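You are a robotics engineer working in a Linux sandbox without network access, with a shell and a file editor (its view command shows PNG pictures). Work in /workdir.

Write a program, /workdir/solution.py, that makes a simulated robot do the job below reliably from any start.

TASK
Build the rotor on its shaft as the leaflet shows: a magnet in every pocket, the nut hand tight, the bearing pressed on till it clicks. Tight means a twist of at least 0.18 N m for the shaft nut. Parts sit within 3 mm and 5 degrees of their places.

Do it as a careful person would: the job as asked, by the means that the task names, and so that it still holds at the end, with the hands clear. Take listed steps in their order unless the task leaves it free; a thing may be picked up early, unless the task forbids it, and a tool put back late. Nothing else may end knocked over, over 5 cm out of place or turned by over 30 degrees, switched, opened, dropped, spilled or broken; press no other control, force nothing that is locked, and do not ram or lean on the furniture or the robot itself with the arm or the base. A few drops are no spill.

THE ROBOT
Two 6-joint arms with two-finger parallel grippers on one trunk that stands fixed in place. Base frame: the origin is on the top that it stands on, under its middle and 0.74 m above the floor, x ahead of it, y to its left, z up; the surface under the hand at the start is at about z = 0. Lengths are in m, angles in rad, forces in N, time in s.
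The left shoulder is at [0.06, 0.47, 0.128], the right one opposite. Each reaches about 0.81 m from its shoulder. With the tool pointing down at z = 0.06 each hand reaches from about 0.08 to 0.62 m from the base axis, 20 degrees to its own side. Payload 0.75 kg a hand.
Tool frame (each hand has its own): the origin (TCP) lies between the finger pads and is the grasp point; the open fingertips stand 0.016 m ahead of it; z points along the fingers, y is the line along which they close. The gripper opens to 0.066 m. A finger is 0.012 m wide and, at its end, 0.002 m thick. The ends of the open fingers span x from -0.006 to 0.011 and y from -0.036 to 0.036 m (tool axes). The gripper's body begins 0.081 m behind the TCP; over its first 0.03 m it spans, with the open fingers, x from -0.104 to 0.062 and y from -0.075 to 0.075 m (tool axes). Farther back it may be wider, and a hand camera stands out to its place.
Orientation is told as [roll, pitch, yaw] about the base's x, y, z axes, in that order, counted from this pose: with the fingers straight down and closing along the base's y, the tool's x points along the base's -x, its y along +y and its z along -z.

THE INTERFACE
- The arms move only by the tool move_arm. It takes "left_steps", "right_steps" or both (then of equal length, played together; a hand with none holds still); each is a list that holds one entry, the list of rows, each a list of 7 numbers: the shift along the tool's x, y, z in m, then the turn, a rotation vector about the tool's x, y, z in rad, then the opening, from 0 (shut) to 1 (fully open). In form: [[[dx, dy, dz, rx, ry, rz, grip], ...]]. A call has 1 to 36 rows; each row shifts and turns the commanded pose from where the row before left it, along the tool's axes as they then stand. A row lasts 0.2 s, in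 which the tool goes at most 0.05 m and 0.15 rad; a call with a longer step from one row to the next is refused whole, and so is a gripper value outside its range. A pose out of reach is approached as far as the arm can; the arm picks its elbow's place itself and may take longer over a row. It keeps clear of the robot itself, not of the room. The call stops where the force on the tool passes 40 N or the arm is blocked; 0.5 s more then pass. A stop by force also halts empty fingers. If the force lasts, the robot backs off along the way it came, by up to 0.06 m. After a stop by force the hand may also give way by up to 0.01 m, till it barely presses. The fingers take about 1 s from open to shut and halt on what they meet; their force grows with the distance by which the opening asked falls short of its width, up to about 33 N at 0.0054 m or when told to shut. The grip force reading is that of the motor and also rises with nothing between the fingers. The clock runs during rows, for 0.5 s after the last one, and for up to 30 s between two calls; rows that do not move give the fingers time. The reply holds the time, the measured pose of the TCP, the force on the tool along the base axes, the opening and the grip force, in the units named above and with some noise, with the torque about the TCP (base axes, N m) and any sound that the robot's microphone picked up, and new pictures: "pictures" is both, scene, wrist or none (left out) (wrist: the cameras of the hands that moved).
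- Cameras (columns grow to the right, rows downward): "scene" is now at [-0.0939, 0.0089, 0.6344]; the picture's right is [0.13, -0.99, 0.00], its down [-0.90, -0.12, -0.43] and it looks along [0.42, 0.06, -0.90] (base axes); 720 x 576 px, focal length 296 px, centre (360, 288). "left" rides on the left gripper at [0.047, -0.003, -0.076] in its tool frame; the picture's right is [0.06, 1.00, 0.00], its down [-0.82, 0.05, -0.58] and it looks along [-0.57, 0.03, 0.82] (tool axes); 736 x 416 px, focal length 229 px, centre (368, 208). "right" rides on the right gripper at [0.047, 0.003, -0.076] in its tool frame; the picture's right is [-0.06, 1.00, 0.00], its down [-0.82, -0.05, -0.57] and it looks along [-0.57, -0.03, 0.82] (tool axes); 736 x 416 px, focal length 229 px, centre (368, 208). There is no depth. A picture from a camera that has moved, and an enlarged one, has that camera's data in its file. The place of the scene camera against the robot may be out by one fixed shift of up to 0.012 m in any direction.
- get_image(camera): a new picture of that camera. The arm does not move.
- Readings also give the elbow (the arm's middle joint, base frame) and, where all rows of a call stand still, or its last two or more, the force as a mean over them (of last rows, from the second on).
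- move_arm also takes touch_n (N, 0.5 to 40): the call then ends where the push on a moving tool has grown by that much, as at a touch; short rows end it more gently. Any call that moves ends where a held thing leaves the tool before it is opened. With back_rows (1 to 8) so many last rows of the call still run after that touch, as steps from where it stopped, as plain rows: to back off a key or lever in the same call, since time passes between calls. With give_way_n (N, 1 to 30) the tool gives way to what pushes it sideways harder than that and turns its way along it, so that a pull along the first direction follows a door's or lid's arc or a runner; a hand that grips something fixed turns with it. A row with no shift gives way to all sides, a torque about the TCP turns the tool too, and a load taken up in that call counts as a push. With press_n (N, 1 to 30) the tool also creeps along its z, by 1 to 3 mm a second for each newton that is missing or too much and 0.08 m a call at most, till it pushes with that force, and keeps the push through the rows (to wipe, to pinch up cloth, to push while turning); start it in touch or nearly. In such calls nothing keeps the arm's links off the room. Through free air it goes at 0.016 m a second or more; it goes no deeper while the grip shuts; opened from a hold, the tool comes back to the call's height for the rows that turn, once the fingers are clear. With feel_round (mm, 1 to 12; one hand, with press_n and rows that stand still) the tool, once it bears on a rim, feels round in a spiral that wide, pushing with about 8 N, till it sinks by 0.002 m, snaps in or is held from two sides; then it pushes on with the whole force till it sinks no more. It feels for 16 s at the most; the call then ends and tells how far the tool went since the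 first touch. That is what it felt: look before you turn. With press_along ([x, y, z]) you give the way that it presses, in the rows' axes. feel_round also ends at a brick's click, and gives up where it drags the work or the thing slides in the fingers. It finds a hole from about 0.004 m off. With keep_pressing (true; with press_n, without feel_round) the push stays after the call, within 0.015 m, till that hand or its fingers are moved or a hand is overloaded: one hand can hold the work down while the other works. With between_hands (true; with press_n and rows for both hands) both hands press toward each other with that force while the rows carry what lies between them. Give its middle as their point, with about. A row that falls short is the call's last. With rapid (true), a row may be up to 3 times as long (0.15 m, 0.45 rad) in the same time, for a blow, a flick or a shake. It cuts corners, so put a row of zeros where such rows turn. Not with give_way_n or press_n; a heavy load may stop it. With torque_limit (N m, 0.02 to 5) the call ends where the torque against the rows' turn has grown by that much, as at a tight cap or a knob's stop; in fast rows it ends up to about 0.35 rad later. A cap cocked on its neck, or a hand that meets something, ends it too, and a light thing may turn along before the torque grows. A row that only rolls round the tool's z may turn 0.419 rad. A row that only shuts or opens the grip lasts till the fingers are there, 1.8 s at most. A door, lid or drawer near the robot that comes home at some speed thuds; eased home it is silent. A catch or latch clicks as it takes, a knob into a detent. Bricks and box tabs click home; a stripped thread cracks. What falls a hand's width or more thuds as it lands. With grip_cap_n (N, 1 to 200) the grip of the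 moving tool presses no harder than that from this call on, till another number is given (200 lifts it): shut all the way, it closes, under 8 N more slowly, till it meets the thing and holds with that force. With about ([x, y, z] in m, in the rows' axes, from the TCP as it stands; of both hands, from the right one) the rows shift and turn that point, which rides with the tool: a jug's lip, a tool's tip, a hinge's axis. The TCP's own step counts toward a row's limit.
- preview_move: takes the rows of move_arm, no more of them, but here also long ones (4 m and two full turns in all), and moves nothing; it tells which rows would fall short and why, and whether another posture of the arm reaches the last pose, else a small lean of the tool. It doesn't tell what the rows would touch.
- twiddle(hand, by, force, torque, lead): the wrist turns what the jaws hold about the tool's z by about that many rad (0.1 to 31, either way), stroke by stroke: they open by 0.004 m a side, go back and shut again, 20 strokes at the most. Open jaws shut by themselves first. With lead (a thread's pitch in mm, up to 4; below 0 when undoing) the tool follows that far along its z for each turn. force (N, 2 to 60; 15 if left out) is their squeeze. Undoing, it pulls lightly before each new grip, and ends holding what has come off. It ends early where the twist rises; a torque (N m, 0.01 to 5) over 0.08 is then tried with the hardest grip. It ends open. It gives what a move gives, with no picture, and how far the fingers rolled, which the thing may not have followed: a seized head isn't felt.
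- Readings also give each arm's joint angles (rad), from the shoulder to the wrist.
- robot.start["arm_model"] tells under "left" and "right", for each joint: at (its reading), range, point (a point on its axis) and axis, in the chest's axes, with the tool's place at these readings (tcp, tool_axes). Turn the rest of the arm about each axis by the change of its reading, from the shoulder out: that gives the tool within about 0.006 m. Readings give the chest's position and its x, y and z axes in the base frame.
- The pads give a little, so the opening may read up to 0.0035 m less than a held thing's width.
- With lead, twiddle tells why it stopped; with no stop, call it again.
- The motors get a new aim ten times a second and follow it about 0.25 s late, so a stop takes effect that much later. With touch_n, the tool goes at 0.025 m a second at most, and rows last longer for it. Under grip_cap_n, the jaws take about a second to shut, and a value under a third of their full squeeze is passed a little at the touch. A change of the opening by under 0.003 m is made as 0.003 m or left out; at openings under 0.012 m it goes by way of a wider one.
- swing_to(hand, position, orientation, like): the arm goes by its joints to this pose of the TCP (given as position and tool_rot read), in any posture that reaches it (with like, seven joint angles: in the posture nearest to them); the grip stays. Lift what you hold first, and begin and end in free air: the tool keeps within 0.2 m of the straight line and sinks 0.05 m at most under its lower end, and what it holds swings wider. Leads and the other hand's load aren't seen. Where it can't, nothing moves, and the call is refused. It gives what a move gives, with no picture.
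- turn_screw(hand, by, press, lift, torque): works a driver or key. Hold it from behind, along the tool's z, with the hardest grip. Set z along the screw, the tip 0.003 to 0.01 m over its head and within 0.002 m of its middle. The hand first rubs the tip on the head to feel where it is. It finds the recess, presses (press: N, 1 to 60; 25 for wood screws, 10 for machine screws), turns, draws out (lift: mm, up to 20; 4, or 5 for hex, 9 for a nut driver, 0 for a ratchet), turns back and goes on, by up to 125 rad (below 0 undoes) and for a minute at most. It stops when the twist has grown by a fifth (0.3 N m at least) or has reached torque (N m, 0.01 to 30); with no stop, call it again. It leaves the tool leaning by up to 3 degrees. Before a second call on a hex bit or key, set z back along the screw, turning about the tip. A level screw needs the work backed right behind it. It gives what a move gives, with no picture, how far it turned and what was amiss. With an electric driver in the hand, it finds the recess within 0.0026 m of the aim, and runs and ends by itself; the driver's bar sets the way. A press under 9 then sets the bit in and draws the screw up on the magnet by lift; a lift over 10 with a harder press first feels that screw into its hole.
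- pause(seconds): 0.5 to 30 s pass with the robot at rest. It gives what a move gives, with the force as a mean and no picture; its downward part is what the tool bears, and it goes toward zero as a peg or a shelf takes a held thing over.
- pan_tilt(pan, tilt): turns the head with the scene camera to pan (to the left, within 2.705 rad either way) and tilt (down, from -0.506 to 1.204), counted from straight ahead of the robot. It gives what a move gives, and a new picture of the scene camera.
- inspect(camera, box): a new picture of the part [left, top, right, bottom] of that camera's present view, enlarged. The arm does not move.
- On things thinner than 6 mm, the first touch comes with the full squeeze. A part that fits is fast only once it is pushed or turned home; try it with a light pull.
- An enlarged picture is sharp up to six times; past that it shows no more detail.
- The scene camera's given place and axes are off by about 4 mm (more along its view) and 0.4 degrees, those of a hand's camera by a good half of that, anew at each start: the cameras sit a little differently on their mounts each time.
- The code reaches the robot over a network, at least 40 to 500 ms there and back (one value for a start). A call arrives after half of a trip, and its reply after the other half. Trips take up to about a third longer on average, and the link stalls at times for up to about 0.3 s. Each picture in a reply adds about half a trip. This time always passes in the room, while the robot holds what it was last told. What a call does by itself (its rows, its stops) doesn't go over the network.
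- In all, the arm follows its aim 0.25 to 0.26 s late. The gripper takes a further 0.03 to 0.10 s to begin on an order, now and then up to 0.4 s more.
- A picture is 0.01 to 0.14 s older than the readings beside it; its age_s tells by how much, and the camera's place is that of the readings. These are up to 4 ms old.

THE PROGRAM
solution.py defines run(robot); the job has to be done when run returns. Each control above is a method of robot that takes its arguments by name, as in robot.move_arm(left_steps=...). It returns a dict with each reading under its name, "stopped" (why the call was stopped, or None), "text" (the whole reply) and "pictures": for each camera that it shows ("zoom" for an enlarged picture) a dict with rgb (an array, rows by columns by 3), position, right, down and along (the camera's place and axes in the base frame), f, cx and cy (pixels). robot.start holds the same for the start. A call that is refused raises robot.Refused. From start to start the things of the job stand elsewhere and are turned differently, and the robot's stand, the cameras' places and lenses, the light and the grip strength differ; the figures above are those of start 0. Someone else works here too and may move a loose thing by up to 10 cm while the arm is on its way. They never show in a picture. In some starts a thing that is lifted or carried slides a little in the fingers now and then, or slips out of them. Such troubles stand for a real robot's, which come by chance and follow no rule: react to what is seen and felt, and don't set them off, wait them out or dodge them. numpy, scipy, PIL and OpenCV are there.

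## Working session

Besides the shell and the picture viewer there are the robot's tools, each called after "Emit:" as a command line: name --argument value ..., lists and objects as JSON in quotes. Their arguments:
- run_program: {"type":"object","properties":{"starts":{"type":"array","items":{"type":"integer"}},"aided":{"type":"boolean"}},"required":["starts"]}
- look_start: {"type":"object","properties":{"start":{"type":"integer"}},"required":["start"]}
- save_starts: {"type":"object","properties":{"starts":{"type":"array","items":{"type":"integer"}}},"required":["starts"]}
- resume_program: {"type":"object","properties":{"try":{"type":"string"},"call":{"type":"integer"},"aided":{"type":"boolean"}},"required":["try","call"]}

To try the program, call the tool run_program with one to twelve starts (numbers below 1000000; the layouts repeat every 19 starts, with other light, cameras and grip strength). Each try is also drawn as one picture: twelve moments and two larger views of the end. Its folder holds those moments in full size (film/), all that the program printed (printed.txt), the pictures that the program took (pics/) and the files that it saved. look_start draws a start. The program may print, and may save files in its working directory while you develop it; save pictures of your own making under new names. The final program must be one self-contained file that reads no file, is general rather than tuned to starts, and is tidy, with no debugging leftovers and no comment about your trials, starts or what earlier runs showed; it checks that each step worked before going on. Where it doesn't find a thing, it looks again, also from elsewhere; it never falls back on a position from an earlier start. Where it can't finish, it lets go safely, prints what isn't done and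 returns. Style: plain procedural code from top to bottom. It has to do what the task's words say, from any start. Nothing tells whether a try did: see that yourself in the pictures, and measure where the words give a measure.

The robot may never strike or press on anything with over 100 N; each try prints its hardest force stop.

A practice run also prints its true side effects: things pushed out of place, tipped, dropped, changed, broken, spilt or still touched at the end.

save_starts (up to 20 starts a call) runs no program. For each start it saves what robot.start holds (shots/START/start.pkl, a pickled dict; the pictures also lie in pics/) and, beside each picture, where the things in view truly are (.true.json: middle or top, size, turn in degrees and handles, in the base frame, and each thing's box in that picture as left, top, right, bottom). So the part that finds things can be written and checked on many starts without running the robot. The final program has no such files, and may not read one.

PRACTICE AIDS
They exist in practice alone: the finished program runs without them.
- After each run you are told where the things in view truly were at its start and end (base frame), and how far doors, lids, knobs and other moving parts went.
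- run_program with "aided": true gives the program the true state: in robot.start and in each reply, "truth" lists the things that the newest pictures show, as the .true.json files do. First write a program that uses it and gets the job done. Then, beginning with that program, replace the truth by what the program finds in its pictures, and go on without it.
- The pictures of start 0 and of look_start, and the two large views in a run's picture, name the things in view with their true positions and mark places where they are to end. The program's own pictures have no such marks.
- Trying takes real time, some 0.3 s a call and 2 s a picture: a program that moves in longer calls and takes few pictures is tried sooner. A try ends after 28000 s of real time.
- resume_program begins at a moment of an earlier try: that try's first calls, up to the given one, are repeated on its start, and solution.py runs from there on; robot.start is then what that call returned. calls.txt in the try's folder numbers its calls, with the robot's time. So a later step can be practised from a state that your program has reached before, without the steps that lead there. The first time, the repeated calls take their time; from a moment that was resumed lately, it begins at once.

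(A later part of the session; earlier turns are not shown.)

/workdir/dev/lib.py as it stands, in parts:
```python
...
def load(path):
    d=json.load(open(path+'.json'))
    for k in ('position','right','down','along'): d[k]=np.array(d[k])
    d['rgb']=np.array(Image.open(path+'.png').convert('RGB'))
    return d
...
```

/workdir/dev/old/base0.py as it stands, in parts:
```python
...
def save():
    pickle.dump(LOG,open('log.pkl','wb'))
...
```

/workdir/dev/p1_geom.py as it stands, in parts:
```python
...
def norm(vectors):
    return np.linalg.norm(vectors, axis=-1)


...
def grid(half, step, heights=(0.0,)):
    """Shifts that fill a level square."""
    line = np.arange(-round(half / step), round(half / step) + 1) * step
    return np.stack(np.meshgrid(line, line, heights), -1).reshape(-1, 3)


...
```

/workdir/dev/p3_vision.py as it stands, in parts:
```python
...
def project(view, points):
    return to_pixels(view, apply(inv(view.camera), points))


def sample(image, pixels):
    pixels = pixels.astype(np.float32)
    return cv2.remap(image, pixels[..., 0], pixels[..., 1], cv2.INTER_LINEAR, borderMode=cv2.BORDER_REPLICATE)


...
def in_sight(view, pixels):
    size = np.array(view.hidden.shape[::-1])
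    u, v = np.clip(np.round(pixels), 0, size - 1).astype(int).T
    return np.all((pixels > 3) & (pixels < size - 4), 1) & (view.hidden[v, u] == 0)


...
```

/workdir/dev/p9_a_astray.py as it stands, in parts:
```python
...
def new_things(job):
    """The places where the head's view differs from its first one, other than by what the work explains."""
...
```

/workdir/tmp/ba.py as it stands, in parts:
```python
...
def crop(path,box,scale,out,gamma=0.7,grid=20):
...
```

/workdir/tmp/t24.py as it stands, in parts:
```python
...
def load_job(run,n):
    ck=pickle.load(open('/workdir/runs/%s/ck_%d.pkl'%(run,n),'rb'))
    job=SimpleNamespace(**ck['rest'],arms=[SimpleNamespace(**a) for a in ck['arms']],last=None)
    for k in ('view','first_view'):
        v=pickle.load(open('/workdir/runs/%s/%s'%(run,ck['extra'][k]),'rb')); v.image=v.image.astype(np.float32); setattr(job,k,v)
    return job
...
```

```bash
cd /workdir; cat tmp/t24.py; cat dev/build.sh; cat dev/debug.py; sed -n '/\[200   317s\] fetch/,$p' runs/035_start78/log.txt | cut -c1-250 | head -60
```

```text
import pickle,glob
src=''.join(open(f).read() for f in sorted(glob.glob('/workdir/dev/p[1-9]_*.py')))
exec('\n'.join(l for l in src.split('\n') if not l.endswith('  #D')))
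np.set_printoptions(precision=3,suppress=True,linewidth=200)
def load_job(run,n):
    ck=pickle.load(open('/workdir/runs/%s/ck_%d.pkl'%(run,n),'rb'))
    job=SimpleNamespace(**ck['rest'],arms=[SimpleNamespace(**a) for a in ck['arms']],last=None)
    for k in ('view','first_view'):
        v=pickle.load(open('/workdir/runs/%s/%s'%(run,ck['extra'][k]),'rb')); v.image=v.image.astype(np.float32); setattr(job,k,v)
    return job
if __name__=='__main__':
    job=load_job('030_start17',385)
    P=pose((0.3195,-0.0237,0),rz(-144*DEG)); job.lying['nut']=[P]
    seat=job.stand@pose(THREAD_START*UP)
    for arm in job.arms:
        print(arm.name,rooms(job,arm,A_NUT,P,0.025),rooms(job,arm,A_NUT,seat,SHAFT_TIP+0.006-seat[2,3]),best_turn(job,arm,A_NUT,P,seat))
    print([ (s.min(0),s.max(0)) for s in job.sheets], job.lying)
#!/bin/bash
# usage: build.sh            debug build
#        build.sh clean      final build
#        build.sh RUN CALL   debug build that resumes from a checkpoint
cd /workdir
if [ "$1" = clean ]; then cat dev/p[1-9]_*.py | grep -v '  #D$' > solution.py
else
  cat dev/p[1-9]_*.py dev/debug.py > solution.py
  [ -n "$1" ] && echo "RESUME = '/workdir/runs/$1/ck_$2.pkl'" >> solution.py
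fi
python3 -m py_compile solution.py

# ================================================================ DEBUG
import pickle, time, functools, os, traceback
from PIL import Image
np.set_printoptions(precision=2, suppress=True, linewidth=220)
U = np.repeat([MM, DEG], 3)
DBG = SimpleNamespace(log=open('log.txt', 'w'), n=0, robot=None, views=[], t=0.0, p=0)
def log(*a):
    print('[%3d %5.0fs]' % (DBG.n, DBG.t), *a, file=DBG.log); DBG.log.flush()
def xyh(T):
    return None if T is None else np.r_[T[:3, 3] / MM, heading(T) / DEG, lean(T) / DEG].round(1)
class Spy:
    def __init__(s, robot):
        s._r = robot; s.start = robot.start; s.Refused = robot.Refused
    def __getattr__(s, name):
        f = getattr(s._r, name)
        def g(**kw):
            DBG.n += 1
            r = f(**kw)
            if name in ('inspect', 'get_image', 'pan_tilt') or r.get('pictures'):
                META.setdefault('pics', {})[DBG.n] = DBG.p; DBG.p += len(r['pictures'])
            DBG.t = r.get('time_s', DBG.t); DBG.truth = r.get('truth', getattr(DBG, 'truth', None))
            extra = [l for l in r.get('text', '').split('\n') if not l.startswith(('time_s', 'left_', 'right_', 'chest', 'head', 'stops so far', 'truth', 'left joints', 'right joints'))]
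            if name not in ('inspect', 'get_image') and (extra or r.get('stopped')): log('   >>', name, extra or r.get('stopped'))
            return r
        return g
def wrapped(name):
    def deco(w):
        f = globals()[name]
        globals()[name] = functools.wraps(f)(lambda *a, **k: w(f, *a, **k))
    return deco
@wrapped('make_view')
def _(f, picture, camera):
    v = f(picture, camera); v.n = DBG.n; v.pic = {k: picture[k] for k in ('f', 'cx', 'cy')}; v.items = []; v.arm = None; v.truth = getattr(DBG, 'truth', None)
    DBG.views.append(v)
    if len(DBG.views) > 3: flush(DBG.views.pop(0))
    return v
@wrapped('hand_view')
def _(f, arm, *a, **k):
    v = f(arm, *a, **k); v.arm = dict(tool=arm.tool.copy(), gap=arm.gap, mount=arm.mount.copy(), name=arm.name); return v
@wrapped('support')
def _(f, view, T, edges):
    r = f(view, T, edges)
    if hasattr(view, 'items'): view.items.append((r, T, edges))
    return r
META = {}
def flush(v):
    best = {}
    for r, T, e in v.items:
        key = (len(e) // 30, tuple(np.round(T[:2, 3] / 0.03)))
        if key not in best or r[0] > best[key][0][0]: best[key] = (r, T, e)
    items = sorted(best.values(), key=lambda x: -x[0][0])[:12]
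    META[v.n] = dict(truth=v.truth, camera=v.camera, pic=v.pic, arm=v.arm, items=[(r, T, e.astype(np.float32)) for r, T, e in items])
    if v.image.shape[1] > 1000: Image.fromarray(np.clip(v.image ** 2 / 255, 0, 255).astype(np.uint8)).save('scene_%03d.jpg' % v.n, quality=95)
@wrapped('find_in_scene')
def _(f, view, part, *a, **k):
    t = time.process_time(); r = f(view, part, *a, **k); log('scene', part.name, [xyh(T) for T in r], '%.1fs' % (time.process_time() - t)); return r
@wrapped('locate')
def _(f, view, part, *a, **k):
    r = f(view, part, *a, **k); log('  locate', part.name, ['%.2f %s' % (s, xyh(T)[:4]) for s, T in r[:4]]); return r
@wrapped('solve_offsets')
def _(f, arm, stand, sights):
    before = difference(true_pose(arm, sights[-1][0]) @ sights[-1][1], stand) / U
    f(arm, stand, sights); log('calib', arm.name, 'miss', before, 'offsets', arm.offsets / DEG, arm.shift / MM)
@wrapped('face_key')
def _(f, stand, views):
    r = f(stand, views); log('stand', xyh(r)); return r
def state(arm, tag, T=None):
    r = arm.reply
    log('  ', tag, 'z %.1f' % (arm.tool[2, 3] / MM), '' if T is None else (difference(arm.tool, T) / U).round(1), 'F', r.get(arm.name + '_mean force', r.get(arm.name + '_wrist_force')), 'gap %.1f' % (arm.gap / MM))
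@wrapped('drive')
def _(f, arm, path, rest=2, learn=True, **k):
    q0, a0, lag = arm.joints.copy(), inverse(arm, arm.aim), arm.lag.copy()
    r = f(arm, path, rest, learn, **k)
    META.setdefault('drives', []).append(dict(n=DBG.n, arm=arm.name, q0=q0, a0=a0, goal=path[-1], rows=len(path), aim=inverse(arm, arm.aim), q1=arm.joints.copy(), lag=lag, learn=learn, done=r, gap=arm.gap, J=forward(arm, arm.joints)[1], w=np.r_[arm.reply.get(arm.name + '_mean force', arm.reply[arm.name + '_wrist_force']), arm.reply[arm.name + '_ft_torque']]))
    return r
RESUME = None
def checkpoint(job, extra=None):
    arms = [{k: v for k, v in vars(a).items() if k not in ('robot', 'reply')} for a in job.arms]
    rest = {k: v for k, v in vars(job).items() if k not in ('robot', 'arms', 'steps', 'last', 'view', 'first_view')}
    for v in (job.first_view, job.view):
        vf = os.path.abspath('view_%d.pkl' % v.n)
        if not os.path.exists(vf): pickle.dump(SimpleNamespace(**dict(vars(v), items=[], image=np.round(v.image).astype(np.uint8))), open(vf, 'wb'))
    extra = dict(view='view_%d.pkl' % job.view.n, first_view='view_%d.pkl' % job.first_view.n, last=getattr(getattr(job, 'last', None), 'name', None))
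    pickle.dump(dict(arms=arms, rest=rest, left=len(job.steps), n=DBG.n, extra=extra), open('ck_%d.pkl' % DBG.n, 'wb'))
def truth_of(part, T):
    ts = [t for t in (getattr(DBG, 'truth', None) or []) if part.name in t['name']]
    if not ts: return ''
    c = apply(T, (0, 0, part.height / 2)); t = min(ts, key=lambda t: norm(np.array(t['centre']) - c))
    return 'TRUE %s %s' % (np.round(np.array(t['centre']) * 1000).astype(int), t['yaw']) + (' tilt %s' % t['tilt'] if t.get('tilt') else '')
@wrapped('run')
def _(f, robot):
    global prepare, make_arm
    spy = Spy(robot)
    if RESUME:
        ck = pickle.load(open(RESUME, 'rb')); DBG.n = ck['n']
        def make_arm(robot, name):
            a = SimpleNamespace(robot=robot, **[a for a in ck['arms'] if a['name'] == name][0]); a.reply = robot.start; return a
        def prepare(job):
            vars(job).update(ck['rest']); job.steps = job.steps[-ck['left']:]
            for k in ('view', 'first_view'):
                v = pickle.load(open(os.path.dirname(RESUME) + '/' + ck['extra'][k], 'rb')); v.image = v.image.astype(np.float32); setattr(job, k, v)
            job.last = ([a for a in job.arms if a.name == ck['extra']['last']] + [None])[0]
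    try:
        f(spy)
    finally:
        for v in DBG.views: flush(v)
        pickle.dump(META, open('meta.pkl', 'wb'))
[200   317s] fetch left 0.032 [244.1 -74.2  22.7   7.3 133. ] 39.7 True [   0.     0.     0.  -145.8    0. ]
[209   337s] again 0.93 [ 4.3  2.8 -1.5  1.6 -0.6  0.7] TRUE [250 -59  12] -82.0 tilt 90
[212   340s] again 0.90 [ 0.4 -0.1  0.3  1.5 -0.5  0.7] TRUE [250 -59  12] -82.0 tilt 90
[214   344s]    touch z 28.8 [ 0.7 -1.2  1.4 -0.2  0.   0.2] F [-0.52, 3.9, 0.4] gap 40.0
[215   345s]    touch z 28.5 [-0.1 -0.8  3.1 -0.   0.1  0.4] F [0.14, -1.99, 0.24] gap 40.0
[216   347s]    touch z 28.2 [-0.3 -1.4  4.9 -0.2  0.   0.3] F [-0.09, -1.53, 0.29] gap 40.0
[217   349s]    touch z 21.7 [ 0.6  0.   0.4 -0.1 -0.   0.3] F [-0.03, -0.65, 0.74] gap 40.0
[218   350s]    touch z 21.7 [ 0.9 -0.8  2.5 -0.1 -0.1  0.1] F [-0.42, -1.42, 0.05] gap 40.0
[219   352s]    touch z 20.5 [-0.2 -0.5  3.2 -0.1  0.   0. ] F [0.1, -1.81, 0.14] gap 40.0
[220   353s]    shut z 18.7 [ 4.4  0.5 -2.6 -0.1 -0.1 -0.1] F [-0.13, -2.64, 0.93] gap 26.2
[221   355s]    lift z 25.1 [-0.1 -1.2  1.3 -0.2 -0.1 -0.1] F [0.31, -0.3, -1.99] gap 26.2
[222   356s]    lift z 28.4 [-0.6  0.4  0.7  0.1  0.1  0.2] F [0.34, -4.3, -1.65] gap 26.2
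[223   358s] FAILED Traceback (most recent call last):
  File "solution.py", line 2007, in build
    recover(job, part, near, seat)
    ~~~~~~~^^^^^^^^^^^^^^^^^^^^^^^
  File "solution.py", line 1736, in recover
    P = fetch(job, part, P)
  File "solution.py", line 1724, in fetch
    return put_down(job, arm, part, held, plan.turn @ P[:3, :3], plan.gap)
  File "solution.py", line 1250, in put_down
    T = plan_put(job, arm, part, held, axes, gap)
  File "solution.py", line 1079, in plan_put
    raise Trouble("there is no room to put the %s down" % part.name)
<run_path>.Trouble: there is no room to put the nut down
```

```bash
cd /workdir; for s in 75 76 77; do echo "### $s"; grep -E 'DROPPED|RECOVERED|fetch|put at|SLIPPED|FAILED|look_for|>>|new things|=====|Trouble' runs/035_start$s/log.txt | cut -c1-260 | head -44; done
```

```text
### 75
[ 30    51s] ===== drop disc checkpoint 30
[ 49    80s]    >> move_arm ['heard: thud']
[ 52    85s] DROPPED [146.48  61.38 176.21]
[ 61    90s] new things [[138.0, 69.0, 0.0]] near [146.48  61.38 176.21] ['0.60 [145.3  65.3]', '0.38 [ 431.4 -148.1]', '0.00 [128. 234.]']
[ 70   108s] look_for disc [146.48  61.38   0.  ] 0.025 0.75 [142.3  62.6   5.8 119.4  13. ] [142.  63.   9.] TRUE [139  76  10] -104.0 tilt 14
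[ 70   108s] fetch left 0.033 [141.  60.  19.   0. 180.] 66.0 True [  0.    0.    0.  118.8   6. ]
[ 87   139s] put at [273.7 -43.3  18.4  69.6 168. ] [271.7 -47.9   2.8 -61.2   6. ]
[100   171s] RECOVERED [272.7 -48.2   2.7 -61.3   0. ] TRUE [269 -36   3] 75.0 85.89999999999999 48
[100   171s] ===== drop stack checkpoint 100
[123   204s]    >> move_arm ['heard: thud']
[126   208s] DROPPED [224.27  30.16 177.96]
[135   213s] new things [[247.0, 26.0, 0.0], [250.0, -71.0, 0.0], [119.0, 109.0, 0.0], [435.0, -146.0, 0.0], [517.0, -34.0, 0.0], [636.0, 269.0, 0.0]] near [224.27  30.16 177.96] ['0.34 [442.4 178.4]', '0.32 [441.3 -32.7]', '0.25 [414.   65.3]']
[144   234s] look_for stack [224.27  30.16   0.  ] 0.025 0.20 [249.9   8.3  41.2 159.7  74.8] [235.  14.  45.] TRUE [353 -32  27] 170.0 tilt 90
[154   250s] look_for stack [246.65  26.13   0.  ] 0.025 0.17 [259.5   9.   41.5 172.7  90. ] [244.  11.  42.] TRUE [353 -32  27] 170.0 tilt 90
[164   267s] look_for stack [250.33 -71.39   0.  ] 0.025 0.21 [240.6 -48.6  25.4 168.1  90.6] [225. -45.  25.] TRUE [353 -32  27] 170.0 tilt 90
[174   285s] look_for stack [118.68 108.72   0.  ] 0.025 0.22 [141.4  95.   22.3 -90.2  45.7] [141.  84.  34.] TRUE [353 -32  27] 170.0 tilt 90
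[184   303s] look_for stack [265.11  35.81   0.  ] 0.025 0.16 [ 253.3   20.1   20.9 -169.8   46.5] [242.  18.  32.] TRUE [353 -32  27] 170.0 tilt 90
[194   320s] look_for stack [121.45 129.97   0.  ] 0.025 0.24 [ 94.9 152.8  28.8  11.1  90.3] [111. 156.  29.] TRUE [353 -32  27] 170.0 tilt 90
[205   346s] look_for stack [ 181.2  -154.48    0.  ] 0.025 0.16 [ 177.2 -145.2   42.4   89.    89.4] [ 178. -129.   43.] TRUE [353 -32  27] 170.0 tilt 90
[215   364s] look_for stack [ 125.2 -154.1    0. ] 0.025 0.24 [ 127.1 -143.2   39.4   89.9   70. ] [ 127. -128.   45.] TRUE [353 -32  27] 170.0 tilt 90
[226   389s] look_for stack [120.08 226.61   0.  ] 0.025 0.15 [ 130.3  204.9   27.4 -172.2   74.1] [115. 203.  32.] TRUE [353 -32  27] 170.0 tilt 90
[237   414s] look_for stack [ 180.86 -204.48    0.  ] 0.025 0.02 [ 175.3 -191.9   27.6    5.    90.8] [ 191. -191.   27.] TRUE [353 -32  27] 170.0 tilt 90
[247   435s] look_for stack [ 124.86 -204.1     0.  ] 0.025 0.02 [  97.6 -222.6   25.     7.5   89.9] [ 113. -221.   25.] TRUE [353 -32  27] 170.0 tilt 90
[254   446s] look_for stack [153.01 -12.92  43.7 ] 0.009 0.32 [ 178.   -17.4   70.  -179.2   88.6] [162. -18.  70.] TRUE [353 -32  27] 170.0 tilt 90
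[264   467s] look_for stack [280.  80.   0.] 0.08 0.15 [335.1  14.   38.1 -43.1  90. ] [347.   3.  38.] TRUE [353 -32  27] 170.0 tilt 90
[274   484s] look_for stack [120.  80.   0.] 0.08 0.20 [107.2 137.7  26.3  13.5  90.2] [123. 141.  26.] TRUE [353 -32  27] 170.0 tilt 90
[285   506s] look_for stack [280. -80.   0.] 0.08 0.55 [353.8 -62.3  27.6  81.5  89.8] [356. -46.  28.] TRUE [353 -32  27] 170.0 tilt 90
[285   506s] fetch left 0.021 [351.1 -45.7  37.2  -8.5 133. ] 44.2 False [ 0.   0.   0.  81.5 89.8]
[306   548s] put at [319.8  24.   32.5  -8.5 132.9] [317.6   8.2  27.   81.5  89.8]
[329   596s] look_for stack [321.07  23.17   0.  ] 0.025 0.84 [326.6  37.7  27.6 -99.5  90.3] [324.  22.  28.] TRUE [321  35  27] 170.0 tilt 90
[329   596s] fetch left 0.024 [320.5  22.5  37.8   0.  180. ] 44.3 False [ 0.   0.   0.  80.5 89.7]
[349   636s] put at [317.   24.5  30.6 162.7 180. ] [317.4   8.2  27.   80.5  89.7]
[372   682s] look_for stack [320.76  23.83   0.  ] 0.025 0.84 [324.1  39.6  27.5 -99.8  90.3] [321.  24.  27.] TRUE [318  37  27] 170.0 tilt 90
[372   682s] fetch left 0.025 [317.9  24.4  37.7   0.  180. ] 44.3 False [ 0.   0.   0.  80.2 89.7]
[391   720s] put at [316.5  24.6  30.6 129.  180. ] [317.3   8.2  27.   80.2  89.7]
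[415   767s] look_for stack [321.12  23.06   0.  ] 0.025 0.83 [317.1  39.9  27.6 -99.3  90.4] [315.  24.  27.] TRUE [311  37  27] 171.0 tilt 90
[415   767s] fetch left 0.039 [316.1  33.3  33.1  80.7 140. ] 66.0 True [ 0.   0.   0.  80.7  0. ]
[434   803s] put at [319.7  23.6  20.4  51.1 130.3] [320.   24.    0.   50.7   0. ]
[447   833s] RECOVERED [319.9  24.4   0.1  50.8   0. ] TRUE [316  36  16] 145.0 tilt 180 624.9 321
[447   833s] ===== drop nut checkpoint 447
[471   879s] DROPPED [ -18.68 -241.25   93.29]
[481   886s] new things [[-23.0, -227.0, 0.0], [250.0, -72.0, 0.0], [118.0, 108.0, 0.0], [240.0, 31.0, 0.0], [318.0, -13.0, 0.0], [321.0, 61.0, 0.0], [435.0, -146.0, 0.0], [457.0, -38.0, 0.0], [539.0, -32.0, 0.0], [638.0, 270.0, 0.0]] near [ -18.68 -241.25   9
[490   907s] look_for nut [ -23.8 -233.3    0. ] 0.025 0.92 [ -23.4 -232.2   -0.    70.4    0.5] [ -23. -232.    4.] TRUE [ -25 -220    5] -49.0
[490   907s] RECOVERED [ -23.5 -232.3   -0.    70.4    0. ] TRUE [ -25 -220    5] -49.0 28.0 19
### 76
[ 30    46s] ===== drop disc checkpoint 30
[ 55    80s] DROPPED [206.81 113.67 113.59]
[ 65    86s] new things [[164.0, 125.0, 0.0]] near [206.81 113.67 113.59] ['1.00 [165.1 131.2]', '0.32 [ 496.4 -100.3]', '0.22 [ 233.  -257.1]']
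[ 74   101s] look_for disc [165.1  131.15  -0.  ] 0.025 0.86 [163.2 130.1  -0.1  -0.    0.3] [163. 130.   3.] TRUE [167 145   3] 55.0 tilt 180
[ 74   101s] RECOVERED [163.2 130.1  -0.1  -0.    0. ] TRUE [167 145   3] 55.0 tilt 180 20.599999999999994 19
[ 74   101s] ===== drop stack checkpoint 74
[ 95   132s]    >> move_arm ['heard: thud']
[ 98   136s] DROPPED [293.71  -6.21 177.43]
[104   145s] look_for stack [246.13 -15.68  43.7 ] 0.009 0.29 [ 269.5    0.8   71.4 -147.7   89.9] [256.  -8.  71.] TRUE [457 -67  27] 169.0 tilt 90
[113   150s] new things [[335.0, 9.0, 0.0], [207.0, 95.0, 0.0]] near [293.71  -6.21 177.43] ['0.34 [488.7 215.1]', '0.28 [494.6  97.6]', '0.26 [466.  -82.6]']
[122   168s] look_for stack [293.71  -6.21   0.  ] 0.025 0.21 [320.1   1.6  27.5 159.9  90.1] [305.   7.  27.] TRUE [457 -67  27] 169.0 tilt 90
[132   183s] look_for stack [335.05   8.97   0.  ] 0.025 0.11 [ 329.6   14.3   27.4 -171.2   90.6] [314.  12.  27.] TRUE [457 -67  27] 169.0 tilt 90
[142   200s] look_for stack [206.71  95.24   0.  ] 0.025 0.13 [220.9  84.3  16.  -90.   44.9] [221.  73.  27.] TRUE [457 -67  27] 169.0 tilt 90
[152   217s] look_for stack [348.89  24.64   0.  ] 0.025 0.06 [339.2  -1.1  24.8 179.1  88.9] [323.  -1.  25.] TRUE [457 -67  27] 169.0 tilt 90
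[163   237s] look_for stack [ 346.24 -113.11    0.  ] 0.025 0.05 [ 337.5 -111.8   40.6  140.7   89.8] [ 325. -102.   41.] TRUE [457 -67  27] 169.0 tilt 90
[173   258s] look_for stack [ 274.92 -157.59    0.  ] 0.025 0.17 [ 269.7 -148.9   44.6   87.3   89.8] [ 271. -133.   45.] TRUE [457 -67  27] 169.0 tilt 90
[184   278s] look_for stack [214.24 127.84   0.  ] 0.025 0.23 [218.7 118.7  35.5 -90.1  60.5] [219. 105.  43.] TRUE [457 -67  27] 169.0 tilt 90
[195   298s] look_for stack [ 218.92 -157.38    0.  ] 0.025 0.23 [ 217.8 -149.4   41.1   92.6   89.1] [ 217. -133.   41.] TRUE [457 -67  27] 169.0 tilt 90
[205   317s] look_for stack [ 274.73 -207.59    0.  ] 0.025 0.02 [ 288.7 -187.1   27.5  160.9   59.6] [ 276. -183.   36.] TRUE [457 -67  27] 169.0 tilt 90
[215   336s] look_for stack [ 218.73 -207.38    0.  ] 0.025 0.03 [ 190.3 -220.1   24.5   -0.7   90. ] [ 206. -220.   25.] TRUE [457 -67  27] 169.0 tilt 90
[222   347s] look_for stack [246.13 -15.68  43.7 ] 0.009 0.29 [267.9 -25.4  73.2 159.3  90.3] [253. -20.  73.] TRUE [457 -67  27] 169.0 tilt 90
[231   360s] look_for stack [280. -80.   0.] 0.08 0.15 [269.5 -52.7  -1.8   0.2   0.3] [269. -53.  14.] TRUE [457 -67  27] 169.0 tilt 90
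[242   376s] look_for stack [280.  80.   0.] 0.08 0.16 [216.8  21.8  -3.1  -0.1   0.3] [217.  22.  13.] TRUE [457 -67  27] 169.0 tilt 90
[253   394s] look_for stack [120. -80.   0.] 0.08 0.09 [198.2 -54.6  -2.6   0.    0.3] [198. -55.  13.] TRUE [457 -67  27] 169.0 tilt 90
[264   414s] look_for stack [120.  80.   0.] 0.08 0.18 [216.2  14.   26.5 162.3  90.3] [201.  19.  26.] TRUE [457 -67  27] 169.0 tilt 90
[275   433s] look_for stack [ 280. -240.    0.] 0.08 0.00 [ 236.3 -256.     1.5   -0.1    0.2] [ 236. -256.   17.] TRUE [457 -67  27] 169.0 tilt 90
[286   450s] look_for stack [280. 240.   0.] 0.08 0.28 [ 229.3  173.7   26.2 -179.2   89.1] [213. 173.  26.] TRUE [457 -67  27] 169.0 tilt 90
[297   470s] look_for stack [ 440. -240.    0.] 0.08 0.07 [ 525.9 -194.1   26.5  105.7   89.6] [ 522. -179.   27.] TRUE [457 -67  27] 169.0 tilt 90
[307   484s] look_for stack [ 120. -240.    0.] 0.08 0.03 [ 197.4 -259.2   13.8   -0.     0.3] [ 197. -259.   30.] TRUE [457 -67  27] 169.0 tilt 90
[318   506s] look_for stack [120. 240.   0.] 0.08 0.14 [199.6 187.8   2.2  -0.    0.6] [200. 188.  18.] TRUE [457 -67  27] 169.0 tilt 90
[329   529s] look_for stack [ 280. -400.    0.] 0.08 0.08 [ 260.3 -336.5   24.7   90.8   89.7] [ 260. -321.   25.] TRUE [457 -67  27] 169.0 tilt 90
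[340   547s] look_for stack [280. 400.   0.] 0.08 0.14 [310.3 457.2  42.  -14.2  90. ] [326. 453.  42.] TRUE [457 -67  27] 169.0 tilt 90
[351   570s] look_for stack [ -40. -240.    0.] 0.08 0.04 [ -58.2 -248.    25.9  172.9   89.9] [ -74. -246.   26.] TRUE [457 -67  27] 169.0 tilt 90
[362   590s] look_for stack [-40. 240.   0.] 0.08 0.09 [-86.1 243.6  38.  179.8  90.5] [-102.  244.   38.] TRUE [457 -67  27] 169.0 tilt 90
[373   607s] look_for stack [ 440. -400.    0.] 0.08 0.03 [ 377.6 -365.    -0.3   -0.     0.1] [ 378. -365.   16.] TRUE [457 -67  27] 169.0 tilt 90
[384   634s] look_for stack [ -40. -400.    0.] 0.08 0.20 [ -42.  -405.1   29.4  -52.4   90.2] [ -32. -418.   29.] TRUE [457 -67  27] 169.0 tilt 90
[397   666s] look_for stack [-40. 400.   0.] 0.08 0.33 [-35.8 377.3  31.5  56.1  89.7] [-27. 391.  32.] TRUE [457 -67  27] 169.0 tilt 90
[397   666s] FAILED Traceback (most recent call last):
    raise Trouble("the %s is not to be seen where a hand can get it" % part.name)
<run_path>.Trouble: the stack is not to be seen where a hand can get it
### 77
[ 30    45s] ===== drop disc checkpoint 30
[ 46    66s]    >> move_arm ['heard: thud']
[ 49    69s] DROPPED [230.33  50.26 175.58]
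[ 58    74s] new things [[219.0, 88.0, 0.0], [-21.0, 47.0, 0.0], [-121.0, 64.0, 0.0], [-59.0, 349.0, 0.0], [-110.0, 335.0, 0.0], [-65.0, 383.0, 0.0]] near [230.33  50.26 175.58] ['1.00 [226.8  87.3]', '0.26 [ 520.1 -178.1]', '0.24 [ 237.9 -240. ]']
[ 67    88s] look_for disc [226.82  87.27  -0.  ] 0.025 0.86 [225.3  86.6  -0.9   0.    0.1] [225.  87.   2.] TRUE [224  88   3] 140.0 tilt 180
[ 67    88s] RECOVERED [225.3  86.6  -0.9   0.    0. ] TRUE [224  88   3] 140.0 tilt 180 18.89999999999999 18
[ 67    88s] ===== drop stack checkpoint 67
[ 89   122s]    >> move_arm ['heard: thud']
[ 92   126s] DROPPED [348.81 -86.81 150.42]
[102   133s] new things [[357.0, -125.0, 0.0], [529.0, -179.0, 0.0], [553.0, -46.0, 0.0], [188.0, 135.0, 0.0], [-20.0, 47.0, 0.0], [314.0, -484.0, 0.0], [-121.0, 64.0, 0.0], [-110.0, 293.0, 0.0], [-62.0, 362.0, 0.0], [-110.0, 336.0, 0.0], [-130.0, 480.0, 0.0]]
[111   150s] look_for stack [406.7  -70.15  -0.  ] 0.025 0.95 [405.5 -69.4  -2.6   0.    0.4] [406. -69.  13.] TRUE [405 -69  16] 12.0
[111   150s] fetch left 0.038 [ 396.3  -69.4   19.  -180.   140. ] 66.0 True [0.  0.  0.  0.  0.4]
[136   195s] put at [128.   42.1  17.9 -89.  139.9] [128.   47.9   0.2  90.    0.4]
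[137   197s]    >> move_arm ['stopped in row 5 (left hand): the arm was blocked; the commanded pose is now the measured one']
[138   198s]    >> move_arm ['stopped in row 5 (left hand): the arm was blocked; the commanded pose is now the measured one']
[139   200s]    >> move_arm ['stopped in row 5 (left hand): the arm was blocked (hand on something outside); the commanded pose is now the measured one']
[139   200s] FAILED Traceback (most recent call last):
    P = fetch(job, part, P)
  File "solution.py", line 1724, in fetch
    raise Trouble("something is in the %s hand's way" % arm.name)
<run_path>.Trouble: something is in the left hand's way
```

```bash
cd /workdir; ls runs/035_start75 runs/035_start77 | head -60; python3 - <<'E'
from PIL import Image
import glob
ims=[]
for f in [sorted(glob.glob('runs/035_start75/scene_*.jpg'))[2], sorted(glob.glob('runs/035_start76/scene_*.jpg'))[2]]:
    print(f); im=Image.open(f); ims.append(im.crop((400,300,1800,1300)).resize((980,700)))
W=Image.new('RGB',(1960,700))
for i,im in enumerate(ims): W.paste(im,(980*i,0))
W.save('tmp/m.png')
E
```

```text
runs/035_start75:
calls.txt
ck_100.pkl
ck_30.pkl
ck_447.pkl
ck_490.pkl
ck_576.pkl
ck_613.pkl
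film
film.png
log.txt
meta.pkl
pics
printed.txt
scene_010.jpg
scene_061.jpg
scene_135.jpg
scene_481.jpg
scene_524.jpg
scene_604.jpg
scene_644.jpg
solution.py
view_10.pkl
view_135.pkl
view_481.pkl
view_524.pkl
view_604.pkl
view_61.pkl

runs/035_start77:
calls.txt
ck_30.pkl
ck_67.pkl
film
film.png
log.txt
meta.pkl
pics
printed.txt
scene_010.jpg
scene_058.jpg
scene_102.jpg
solution.py
view_10.pkl
view_58.pkl
runs/035_start75/scene_135.jpg
runs/035_start76/scene_113.jpg
```

View /workdir/tmp/m.png

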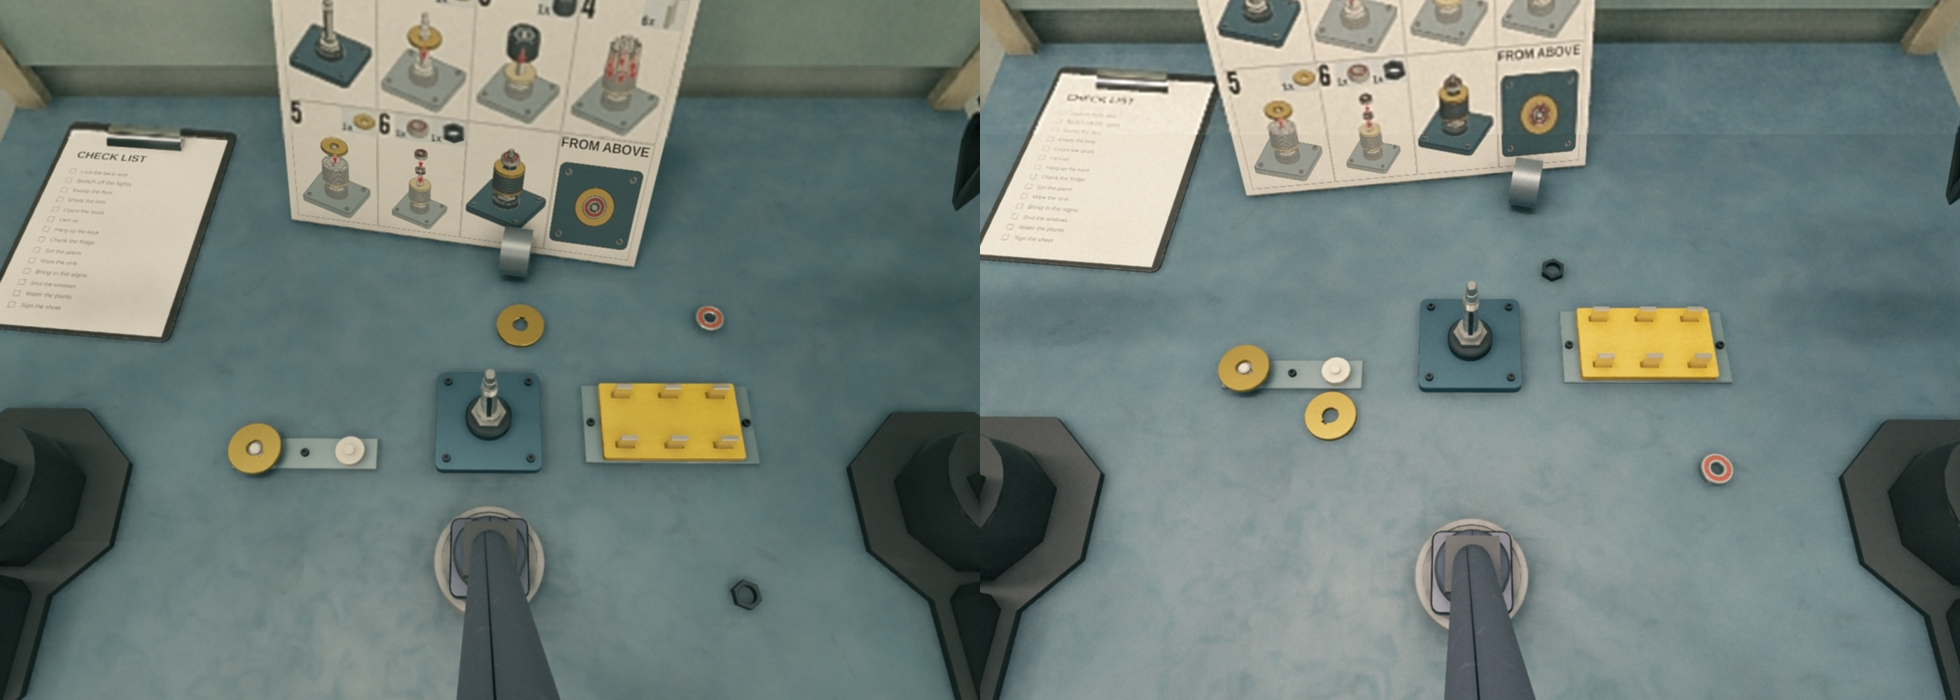

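```bash
cd /workdir; cat dev/p3_vision.py; cat > tmp/t30.py <<'E'
exec(open('/workdir/tmp/t24.py').read().split("if __name__")[0])
job=load_job('035_start75',100)
v=pickle.load(open('/workdir/runs/035_start75/view_135.pkl','rb')); v.image=v.image.astype(np.float32); job.view=v
print(v.hidden.mean(), v.hidden.shape, v.image.shape)
v.hidden[:]=0
print(np.round(np.array(new_things(job))*1000))
points = grid(0.5, 0.002) + (0.2, 0, 0.006)
side = int(np.sqrt(len(points)))
first, now = (sample(view.image, project(view, points).reshape(side, side, 2)) for view in (job.first_view, job.view))
change = cv2.blur(norm(now - first * np.median(now / (first + 1e-6), (0, 1))).astype(np.float32), (3, 3))
ins=in_sight(job.view, project(job.view, points)).reshape(side,side)
im=np.hstack([now[...,::-1], np.dstack([ins*100,(change>14)*255,np.clip(change*5,0,255)])]).astype(np.uint8)
cv2.imwrite('/workdir/tmp/m.png',cv2.resize(im,None,fx=1.6,fy=1.6))
E
python3 tmp/t30.py
```

```text
# ---------------------------------------------------------------- finding outlines in pictures


def camera_pose(picture):
    axes = np.c_[picture["right"], picture["down"], picture["along"]]
    return pose(picture["position"], Rotation.from_matrix(axes).as_matrix())


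def make_view(picture, camera):
    """A picture with its camera's pose. Square roots of the colours even out dark and light."""
    image = cv2.GaussianBlur(np.sqrt(picture["rgb"].astype(np.float32) * 255), (0, 0), 0.8)
    return SimpleNamespace(image=image, camera=camera, f=picture["f"], hidden=np.zeros(image.shape[:2], np.uint8),
                           centre=np.array([picture["cx"], picture["cy"]]) - 0.5)


def to_pixels(view, points):
    """Pixels of points that are given in the camera's frame."""
    return points[..., :2] / np.maximum(points[..., 2:], 0.004) * view.f + view.centre


def project(view, points):
    return to_pixels(view, apply(inv(view.camera), points))


def sample(image, pixels):
    pixels = pixels.astype(np.float32)
    return cv2.remap(image, pixels[..., 0], pixels[..., 1], cv2.INTER_LINEAR, borderMode=cv2.BORDER_REPLICATE)


def hide(view, points, margin=2):
    """Marks what a convex solid covers in the view."""
    hull = cv2.convexHull(np.round(project(view, points)).astype(np.int32))
    cv2.fillConvexPoly(view.hidden, hull, 1)
    cv2.polylines(view.hidden, [hull], True, 1, 2 * margin + 1)


def unshaded(view, T, edges, solids):
    """The samples that the part's own upright cylinders (radius, foot, top) leave in sight."""
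    P = edges[:, :3] / MM
    ray = apply(inv(T), view.camera[:3, 3]) / MM - P
    keep = np.ones(len(P), bool)
    for radius, foot, top in solids:
        nearest = -np.sum(P[:, :2] * ray[:, :2], 1) / np.sum(ray[:, :2] ** 2, 1)
        along = np.clip(nearest, (foot - P[:, 2]) / ray[:, 2], (top - P[:, 2]) / ray[:, 2])
        keep &= (P[:, 2] > foot + 0.3) | (norm(P[:, :2] + along[:, None] * ray[:, :2]) > radius)
    return edges[keep]


def facing_samples(view, T, edges):
    """Of the samples that face the camera: point in the camera's frame, pixel, outward normal, colour."""
    E = placed(inv(view.camera) @ T, edges)
    E = E[(np.sum(E[:, 6:9] * unit(E[:, :3]), 1) < -0.04) & (E[:, 2] > 0.02)]
    pixels = to_pixels(view, E[:, :3])
    tangent = unit(to_pixels(view, E[:, :3] + 1e-4 * E[:, 3:6]) - pixels)
    return E[:, :3], pixels, np.c_[-tangent[:, 1], tangent[:, 0]], E[:, 9:]


def in_sight(view, pixels):
    size = np.array(view.hidden.shape[::-1])
    u, v = np.clip(np.round(pixels), 0, size - 1).astype(int).T
    return np.all((pixels > 3) & (pixels < size - 4), 1) & (view.hidden[v, u] == 0)


def nearest_edges(view, pixels, normals, colours, reach, spread):
    """How far along each normal the likeliest edge lies (px), and its contrast (0 for none)."""
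    steps = np.arange(-np.ceil(reach) - 1, np.ceil(reach) + 1.1, 0.5)
    across = pixels[:, None] + steps[:, None] * normals[:, None]
    tangents = np.c_[normals[:, 1], -normals[:, 0]][:, None]
    profile = np.mean([sample(view.image, across + k * spread * tangents) for k in (-1, -0.5, 0, 0.5, 1)], 0)
    slope = profile[:, 2:] - profile[:, :-2]
    slope = np.where(colours.any(1)[:, None], np.einsum("nkc,nc->nk", slope, colours), norm(slope))
    before, here, after, steps = slope[:, :-2], slope[:, 1:-1], slope[:, 2:], steps[2:-2]
    peak = (here >= before) & (here > after) & (here > 2)
    merit = peak * np.sqrt(np.abs(here)) * np.exp(-(steps / reach) ** 2)
    best = np.arange(len(pixels)), merit.argmax(1)
    bend = np.minimum(before[best] - 2 * here[best] + after[best], -1e-6)
    offset = steps[best[1]] + np.clip(0.25 * (before[best] - after[best]) / bend, -0.5, 0.5)
    return offset, here[best] * peak[best]


def measure(view, T, edges, reach):
    """For the samples in sight: offset to the picture's edge (m), its contrast, how the offset
    changes with a nudge of the pose, and the size of a pixel there."""
    points, pixels, normals, colours = facing_samples(view, T, edges)
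    seen = in_sight(view, pixels)
    if seen.sum() < 3:
        return np.zeros(0), np.zeros(0), np.zeros((0, 6)), MM
    points, pixels, normals, colours = points[seen], pixels[seen], normals[seen], colours[seen]
    pixel = np.median(points[:, 2]) / view.f
    offset, contrast = nearest_edges(view, pixels, normals, colours, max(reach / pixel, 1.8), np.clip(0.5 * MM / pixel, 1, 4))
    way = np.c_[normals, -np.sum(normals * points[:, :2], 1) / points[:, 2]] * (view.f * pixel / points[:, 2:])
    way = way @ view.camera[:3, :3].T
    return offset * pixel, contrast, np.c_[way, np.cross(apply(view.camera, points) - T[:3, 3], way)], pixel


def support(view, T, edges):
    """The share of the samples in sight that lie on an edge of the picture, and their number."""
    offset, contrast, _, pixel = measure(view, T, edges, 0.7 * MM)
    good = (contrast > 2.8) & (np.abs(offset) < max(0.35 * MM, pixel))
    return (good.mean() if len(good) else 0.0), len(good)


def closeness(view, T, edges):
    """Like the support, but finer: 1 where all samples lie exactly on clear edges."""
    offset, contrast, _, _ = measure(view, T, edges, 0.5 * MM)
    return np.sum(np.minimum(contrast / 8, 1) * np.exp(-(offset / (0.3 * MM)) ** 2)) / max(len(offset), 1)


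def certainty(view, T, edges):
    """Like the closeness, but high only if the edges on every side are there, and most of them in sight."""
    _, pixels, normals, _ = facing_samples(view, T, edges)
    offset, contrast, _, _ = measure(view, T, edges, 0.5 * MM)
    if len(offset) < 10:
        return 0.0
    seen = in_sight(view, pixels)
    outward = (normals * np.sign(np.sum(normals * (pixels - pixels.mean(0)), 1))[:, None])[seen]
    alike = np.exp(12 * (outward @ outward.T - 1))
    good = alike @ (np.minimum(contrast / 8, 1) * np.exp(-(offset / (0.45 * MM)) ** 4)) / alike.sum(1)
    return np.exp(np.average(np.log(good + 0.02), weights=1 / alike.sum(1))) * min(1, 1.5 * seen.mean())


def fit(views, T, edges, doubt, reaches=(2.5, 1.6, 1.0, 0.6, 0.5)):
    """Refines a part's pose in one view or a list of them. doubt: how far it may be off, for
    the shift along (mm) and the turn about (degrees) the base's axes. reaches: in mm."""
    expected, firmness = T, np.diag(1 / (np.array(doubt) * np.repeat([MM, DEG], 3)) ** 2)
    for reach in reaches:
        measures = [measure(view, T, edges, reach * MM) for view in np.atleast_1d(views)]
        offset, contrast, J = (np.concatenate([entry[k] for entry in measures]) for k in range(3))
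        scatter = max(0.25 * reach * MM, 0.6 * max(entry[3] for entry in measures))
        away, change = difference(T, expected), np.zeros(6)
        for _ in range(6):
            weight = np.minimum(contrast / 8, 1) / (scatter ** 2 + (offset - J @ change) ** 2) / 3
            change = np.linalg.solve(J.T @ (weight[:, None] * J) + firmness, J.T @ (weight * offset) - firmness @ away)
        T = nudged(T, change)
    return T


def edge_maps(view, scale, colours):
    """For each colour and each of 16 directions, how clearly such an edge runs through each pixel."""
    image = cv2.resize(view.image, None, fx=scale, fy=scale, interpolation=cv2.INTER_AREA)
    gx, gy = (cv2.Sobel(image, cv2.CV_32F, *order) / 8 for order in ((1, 0), (0, 1)))
    hidden = cv2.resize(view.hidden, image.shape[1::-1], interpolation=cv2.INTER_NEAREST) > 0
    maps = np.zeros((len(colours), 16) + image.shape[:2], np.float32)
    for k in range(16):
        c, s = float(np.cos(k * np.pi / 8)), float(np.sin(k * np.pi / 8))
        across, along = c * gx + s * gy, c * gy - s * gx
        for i, colour in enumerate(colours.astype(np.float32)):
            slope = across @ colour - np.abs(along @ colour) if colour.any() else norm(across) - norm(along)
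            clarity = np.where(hidden, 0, np.maximum(slope, 0) / (np.abs(slope) + 4)).astype(np.float32)
            maps[i, k] = cv2.blur(cv2.dilate(clarity, np.ones((3, 3))), (3, 3))
    maps[:, :, hidden] = 0.2
    maps[..., [0, -1], :] = maps[..., [0, -1]] = 0.1
    return maps


def merits_of(view, poses, edges, shifts, pixel):
    """How well the outline lies on the picture's edges, for each pose with each shift."""
    camera = inv(view.camera)
    depth = np.median(apply(camera, [T[:3, 3] for T in poses])[:, 2])
    scale = min(1.0, max(depth, 0.08) / view.f / pixel)
    colours = np.unique(edges[:, 9:], axis=0)
    maps = edge_maps(view, scale, colours)
    height, width = maps.shape[2:]
    steps = np.float32(camera[:3, :3] @ shifts.T)
    f, cx, cy = np.float32(np.r_[view.f, view.centre + 0.5] * scale)
    merits = np.zeros((len(poses), len(shifts)), np.float32)
    for merit, T in zip(merits, poses):
        points, _, normals, wanted = facing_samples(view, T, edges)
        ways = np.round(np.arctan2(normals[:, 1], normals[:, 0]) * 8 / np.pi).astype(int) % 16
        layers = np.int32(norm(wanted[:, None] - colours).argmin(1) * 16 + ways)[:, None]
        x, y, z = np.float32(points.T[:, :, None]) + steps[:, None]
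        zoom = f / np.maximum(z, 0.004)
        u, v = np.int32(np.clip(x * zoom + cx, 0, width - 1)), np.int32(np.clip(y * zoom + cy, 0, height - 1))
        merit += maps.take((layers * height + v) * width + u).sum(0) / max(len(points), 1)
    return merits


def best_places(views, poses, edges, shifts, pixel, count=1, apart=0.02):
    """Tries each pose with each shift in one view or a list of them, at a coarseness of pixel (m).
    Gives the best results that lie apart from each other."""
    merits = sum(merits_of(view, poses, edges, shifts, pixel) for view in np.atleast_1d(views)) + 1
    places, found = np.array([T[:3, 3] for T in poses]), []
    while len(found) < count and merits.any():
        i, k = np.unravel_index(merits.argmax(), merits.shape)
        found.append(shifted(poses[i], shifts[k]))
        merits[norm(places[:, None] + shifts - found[-1][:3, 3]) < apart] = 0
    return found


def turned(T, angles):
    """The pose turned about its own z by each of the angles (degrees)."""
    return [T @ pose(axes=rz(a * DEG)) for a in angles]


def thinned(edges, count):
    return edges[::max(1, len(edges) // count)]


def locate(view, part, centres, half, pixel, count):
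    """Looks for a part that lies level within half of any of the centres.
    Gives (support, pose) for so many of its likeliest places, best first."""
    turns = np.linspace(0, part.period, int(part.period * DEG * part.radius / (2.5 * pixel)) + 1, endpoint=False)
    poses = [T for centre in centres for T in turned(pose(centre), turns)]
    apart = 1.2 * part.radius if len(centres) > 1 else 0.0025
    found = []
    for T in best_places(view, poses, thinned(part.outline, 110), grid(half, pixel), pixel, count, apart):
        edges = unshaded(view, T, part.outline, STAND_SOLIDS if part is A_STAND else [])
        T = fit(view, T, edges, (5, 5, 2, 0.3, 0.3, 10), np.maximum(np.array([2, 1.5, 1, 0.6, 0.4]) * pixel / MM, 0.5))
        share, seen = support(view, T, edges)
        found.append((share * min(1, 2 * seen / max(1, len(facing_samples(view, T, edges)[0]))), T))
    return sorted(found, key=lambda entry: -entry[0])


def closest_fit(view, poses, edges, shifts, doubt):
    """Of all these poses with all these small shifts, the one that fits best once it is refined."""
    starts = best_places(view, poses, thinned(edges, 110), shifts, 0.0006, 10, 0.0021)
    return max((fit(view, T, edges, doubt, (1.3, 0.9, 0.6, 0.5, 0.4)) for T in starts), key=lambda T: closeness(view, T, edges))


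0.01288874957133059 (1728, 2160) (1728, 2160, 3)
[[ 517.  -34.    0.]
 [ 435. -146.    0.]
 [ 251.  -72.    0.]
 [ 247.   26.    0.]
 [ 119.  109.    0.]
 [ 670.  202.    0.]
 [ 696.  203.    0.]
 [ 636.  269.    0.]
 [ 108.  486.    0.]
 [  70.  497.    0.]]
```

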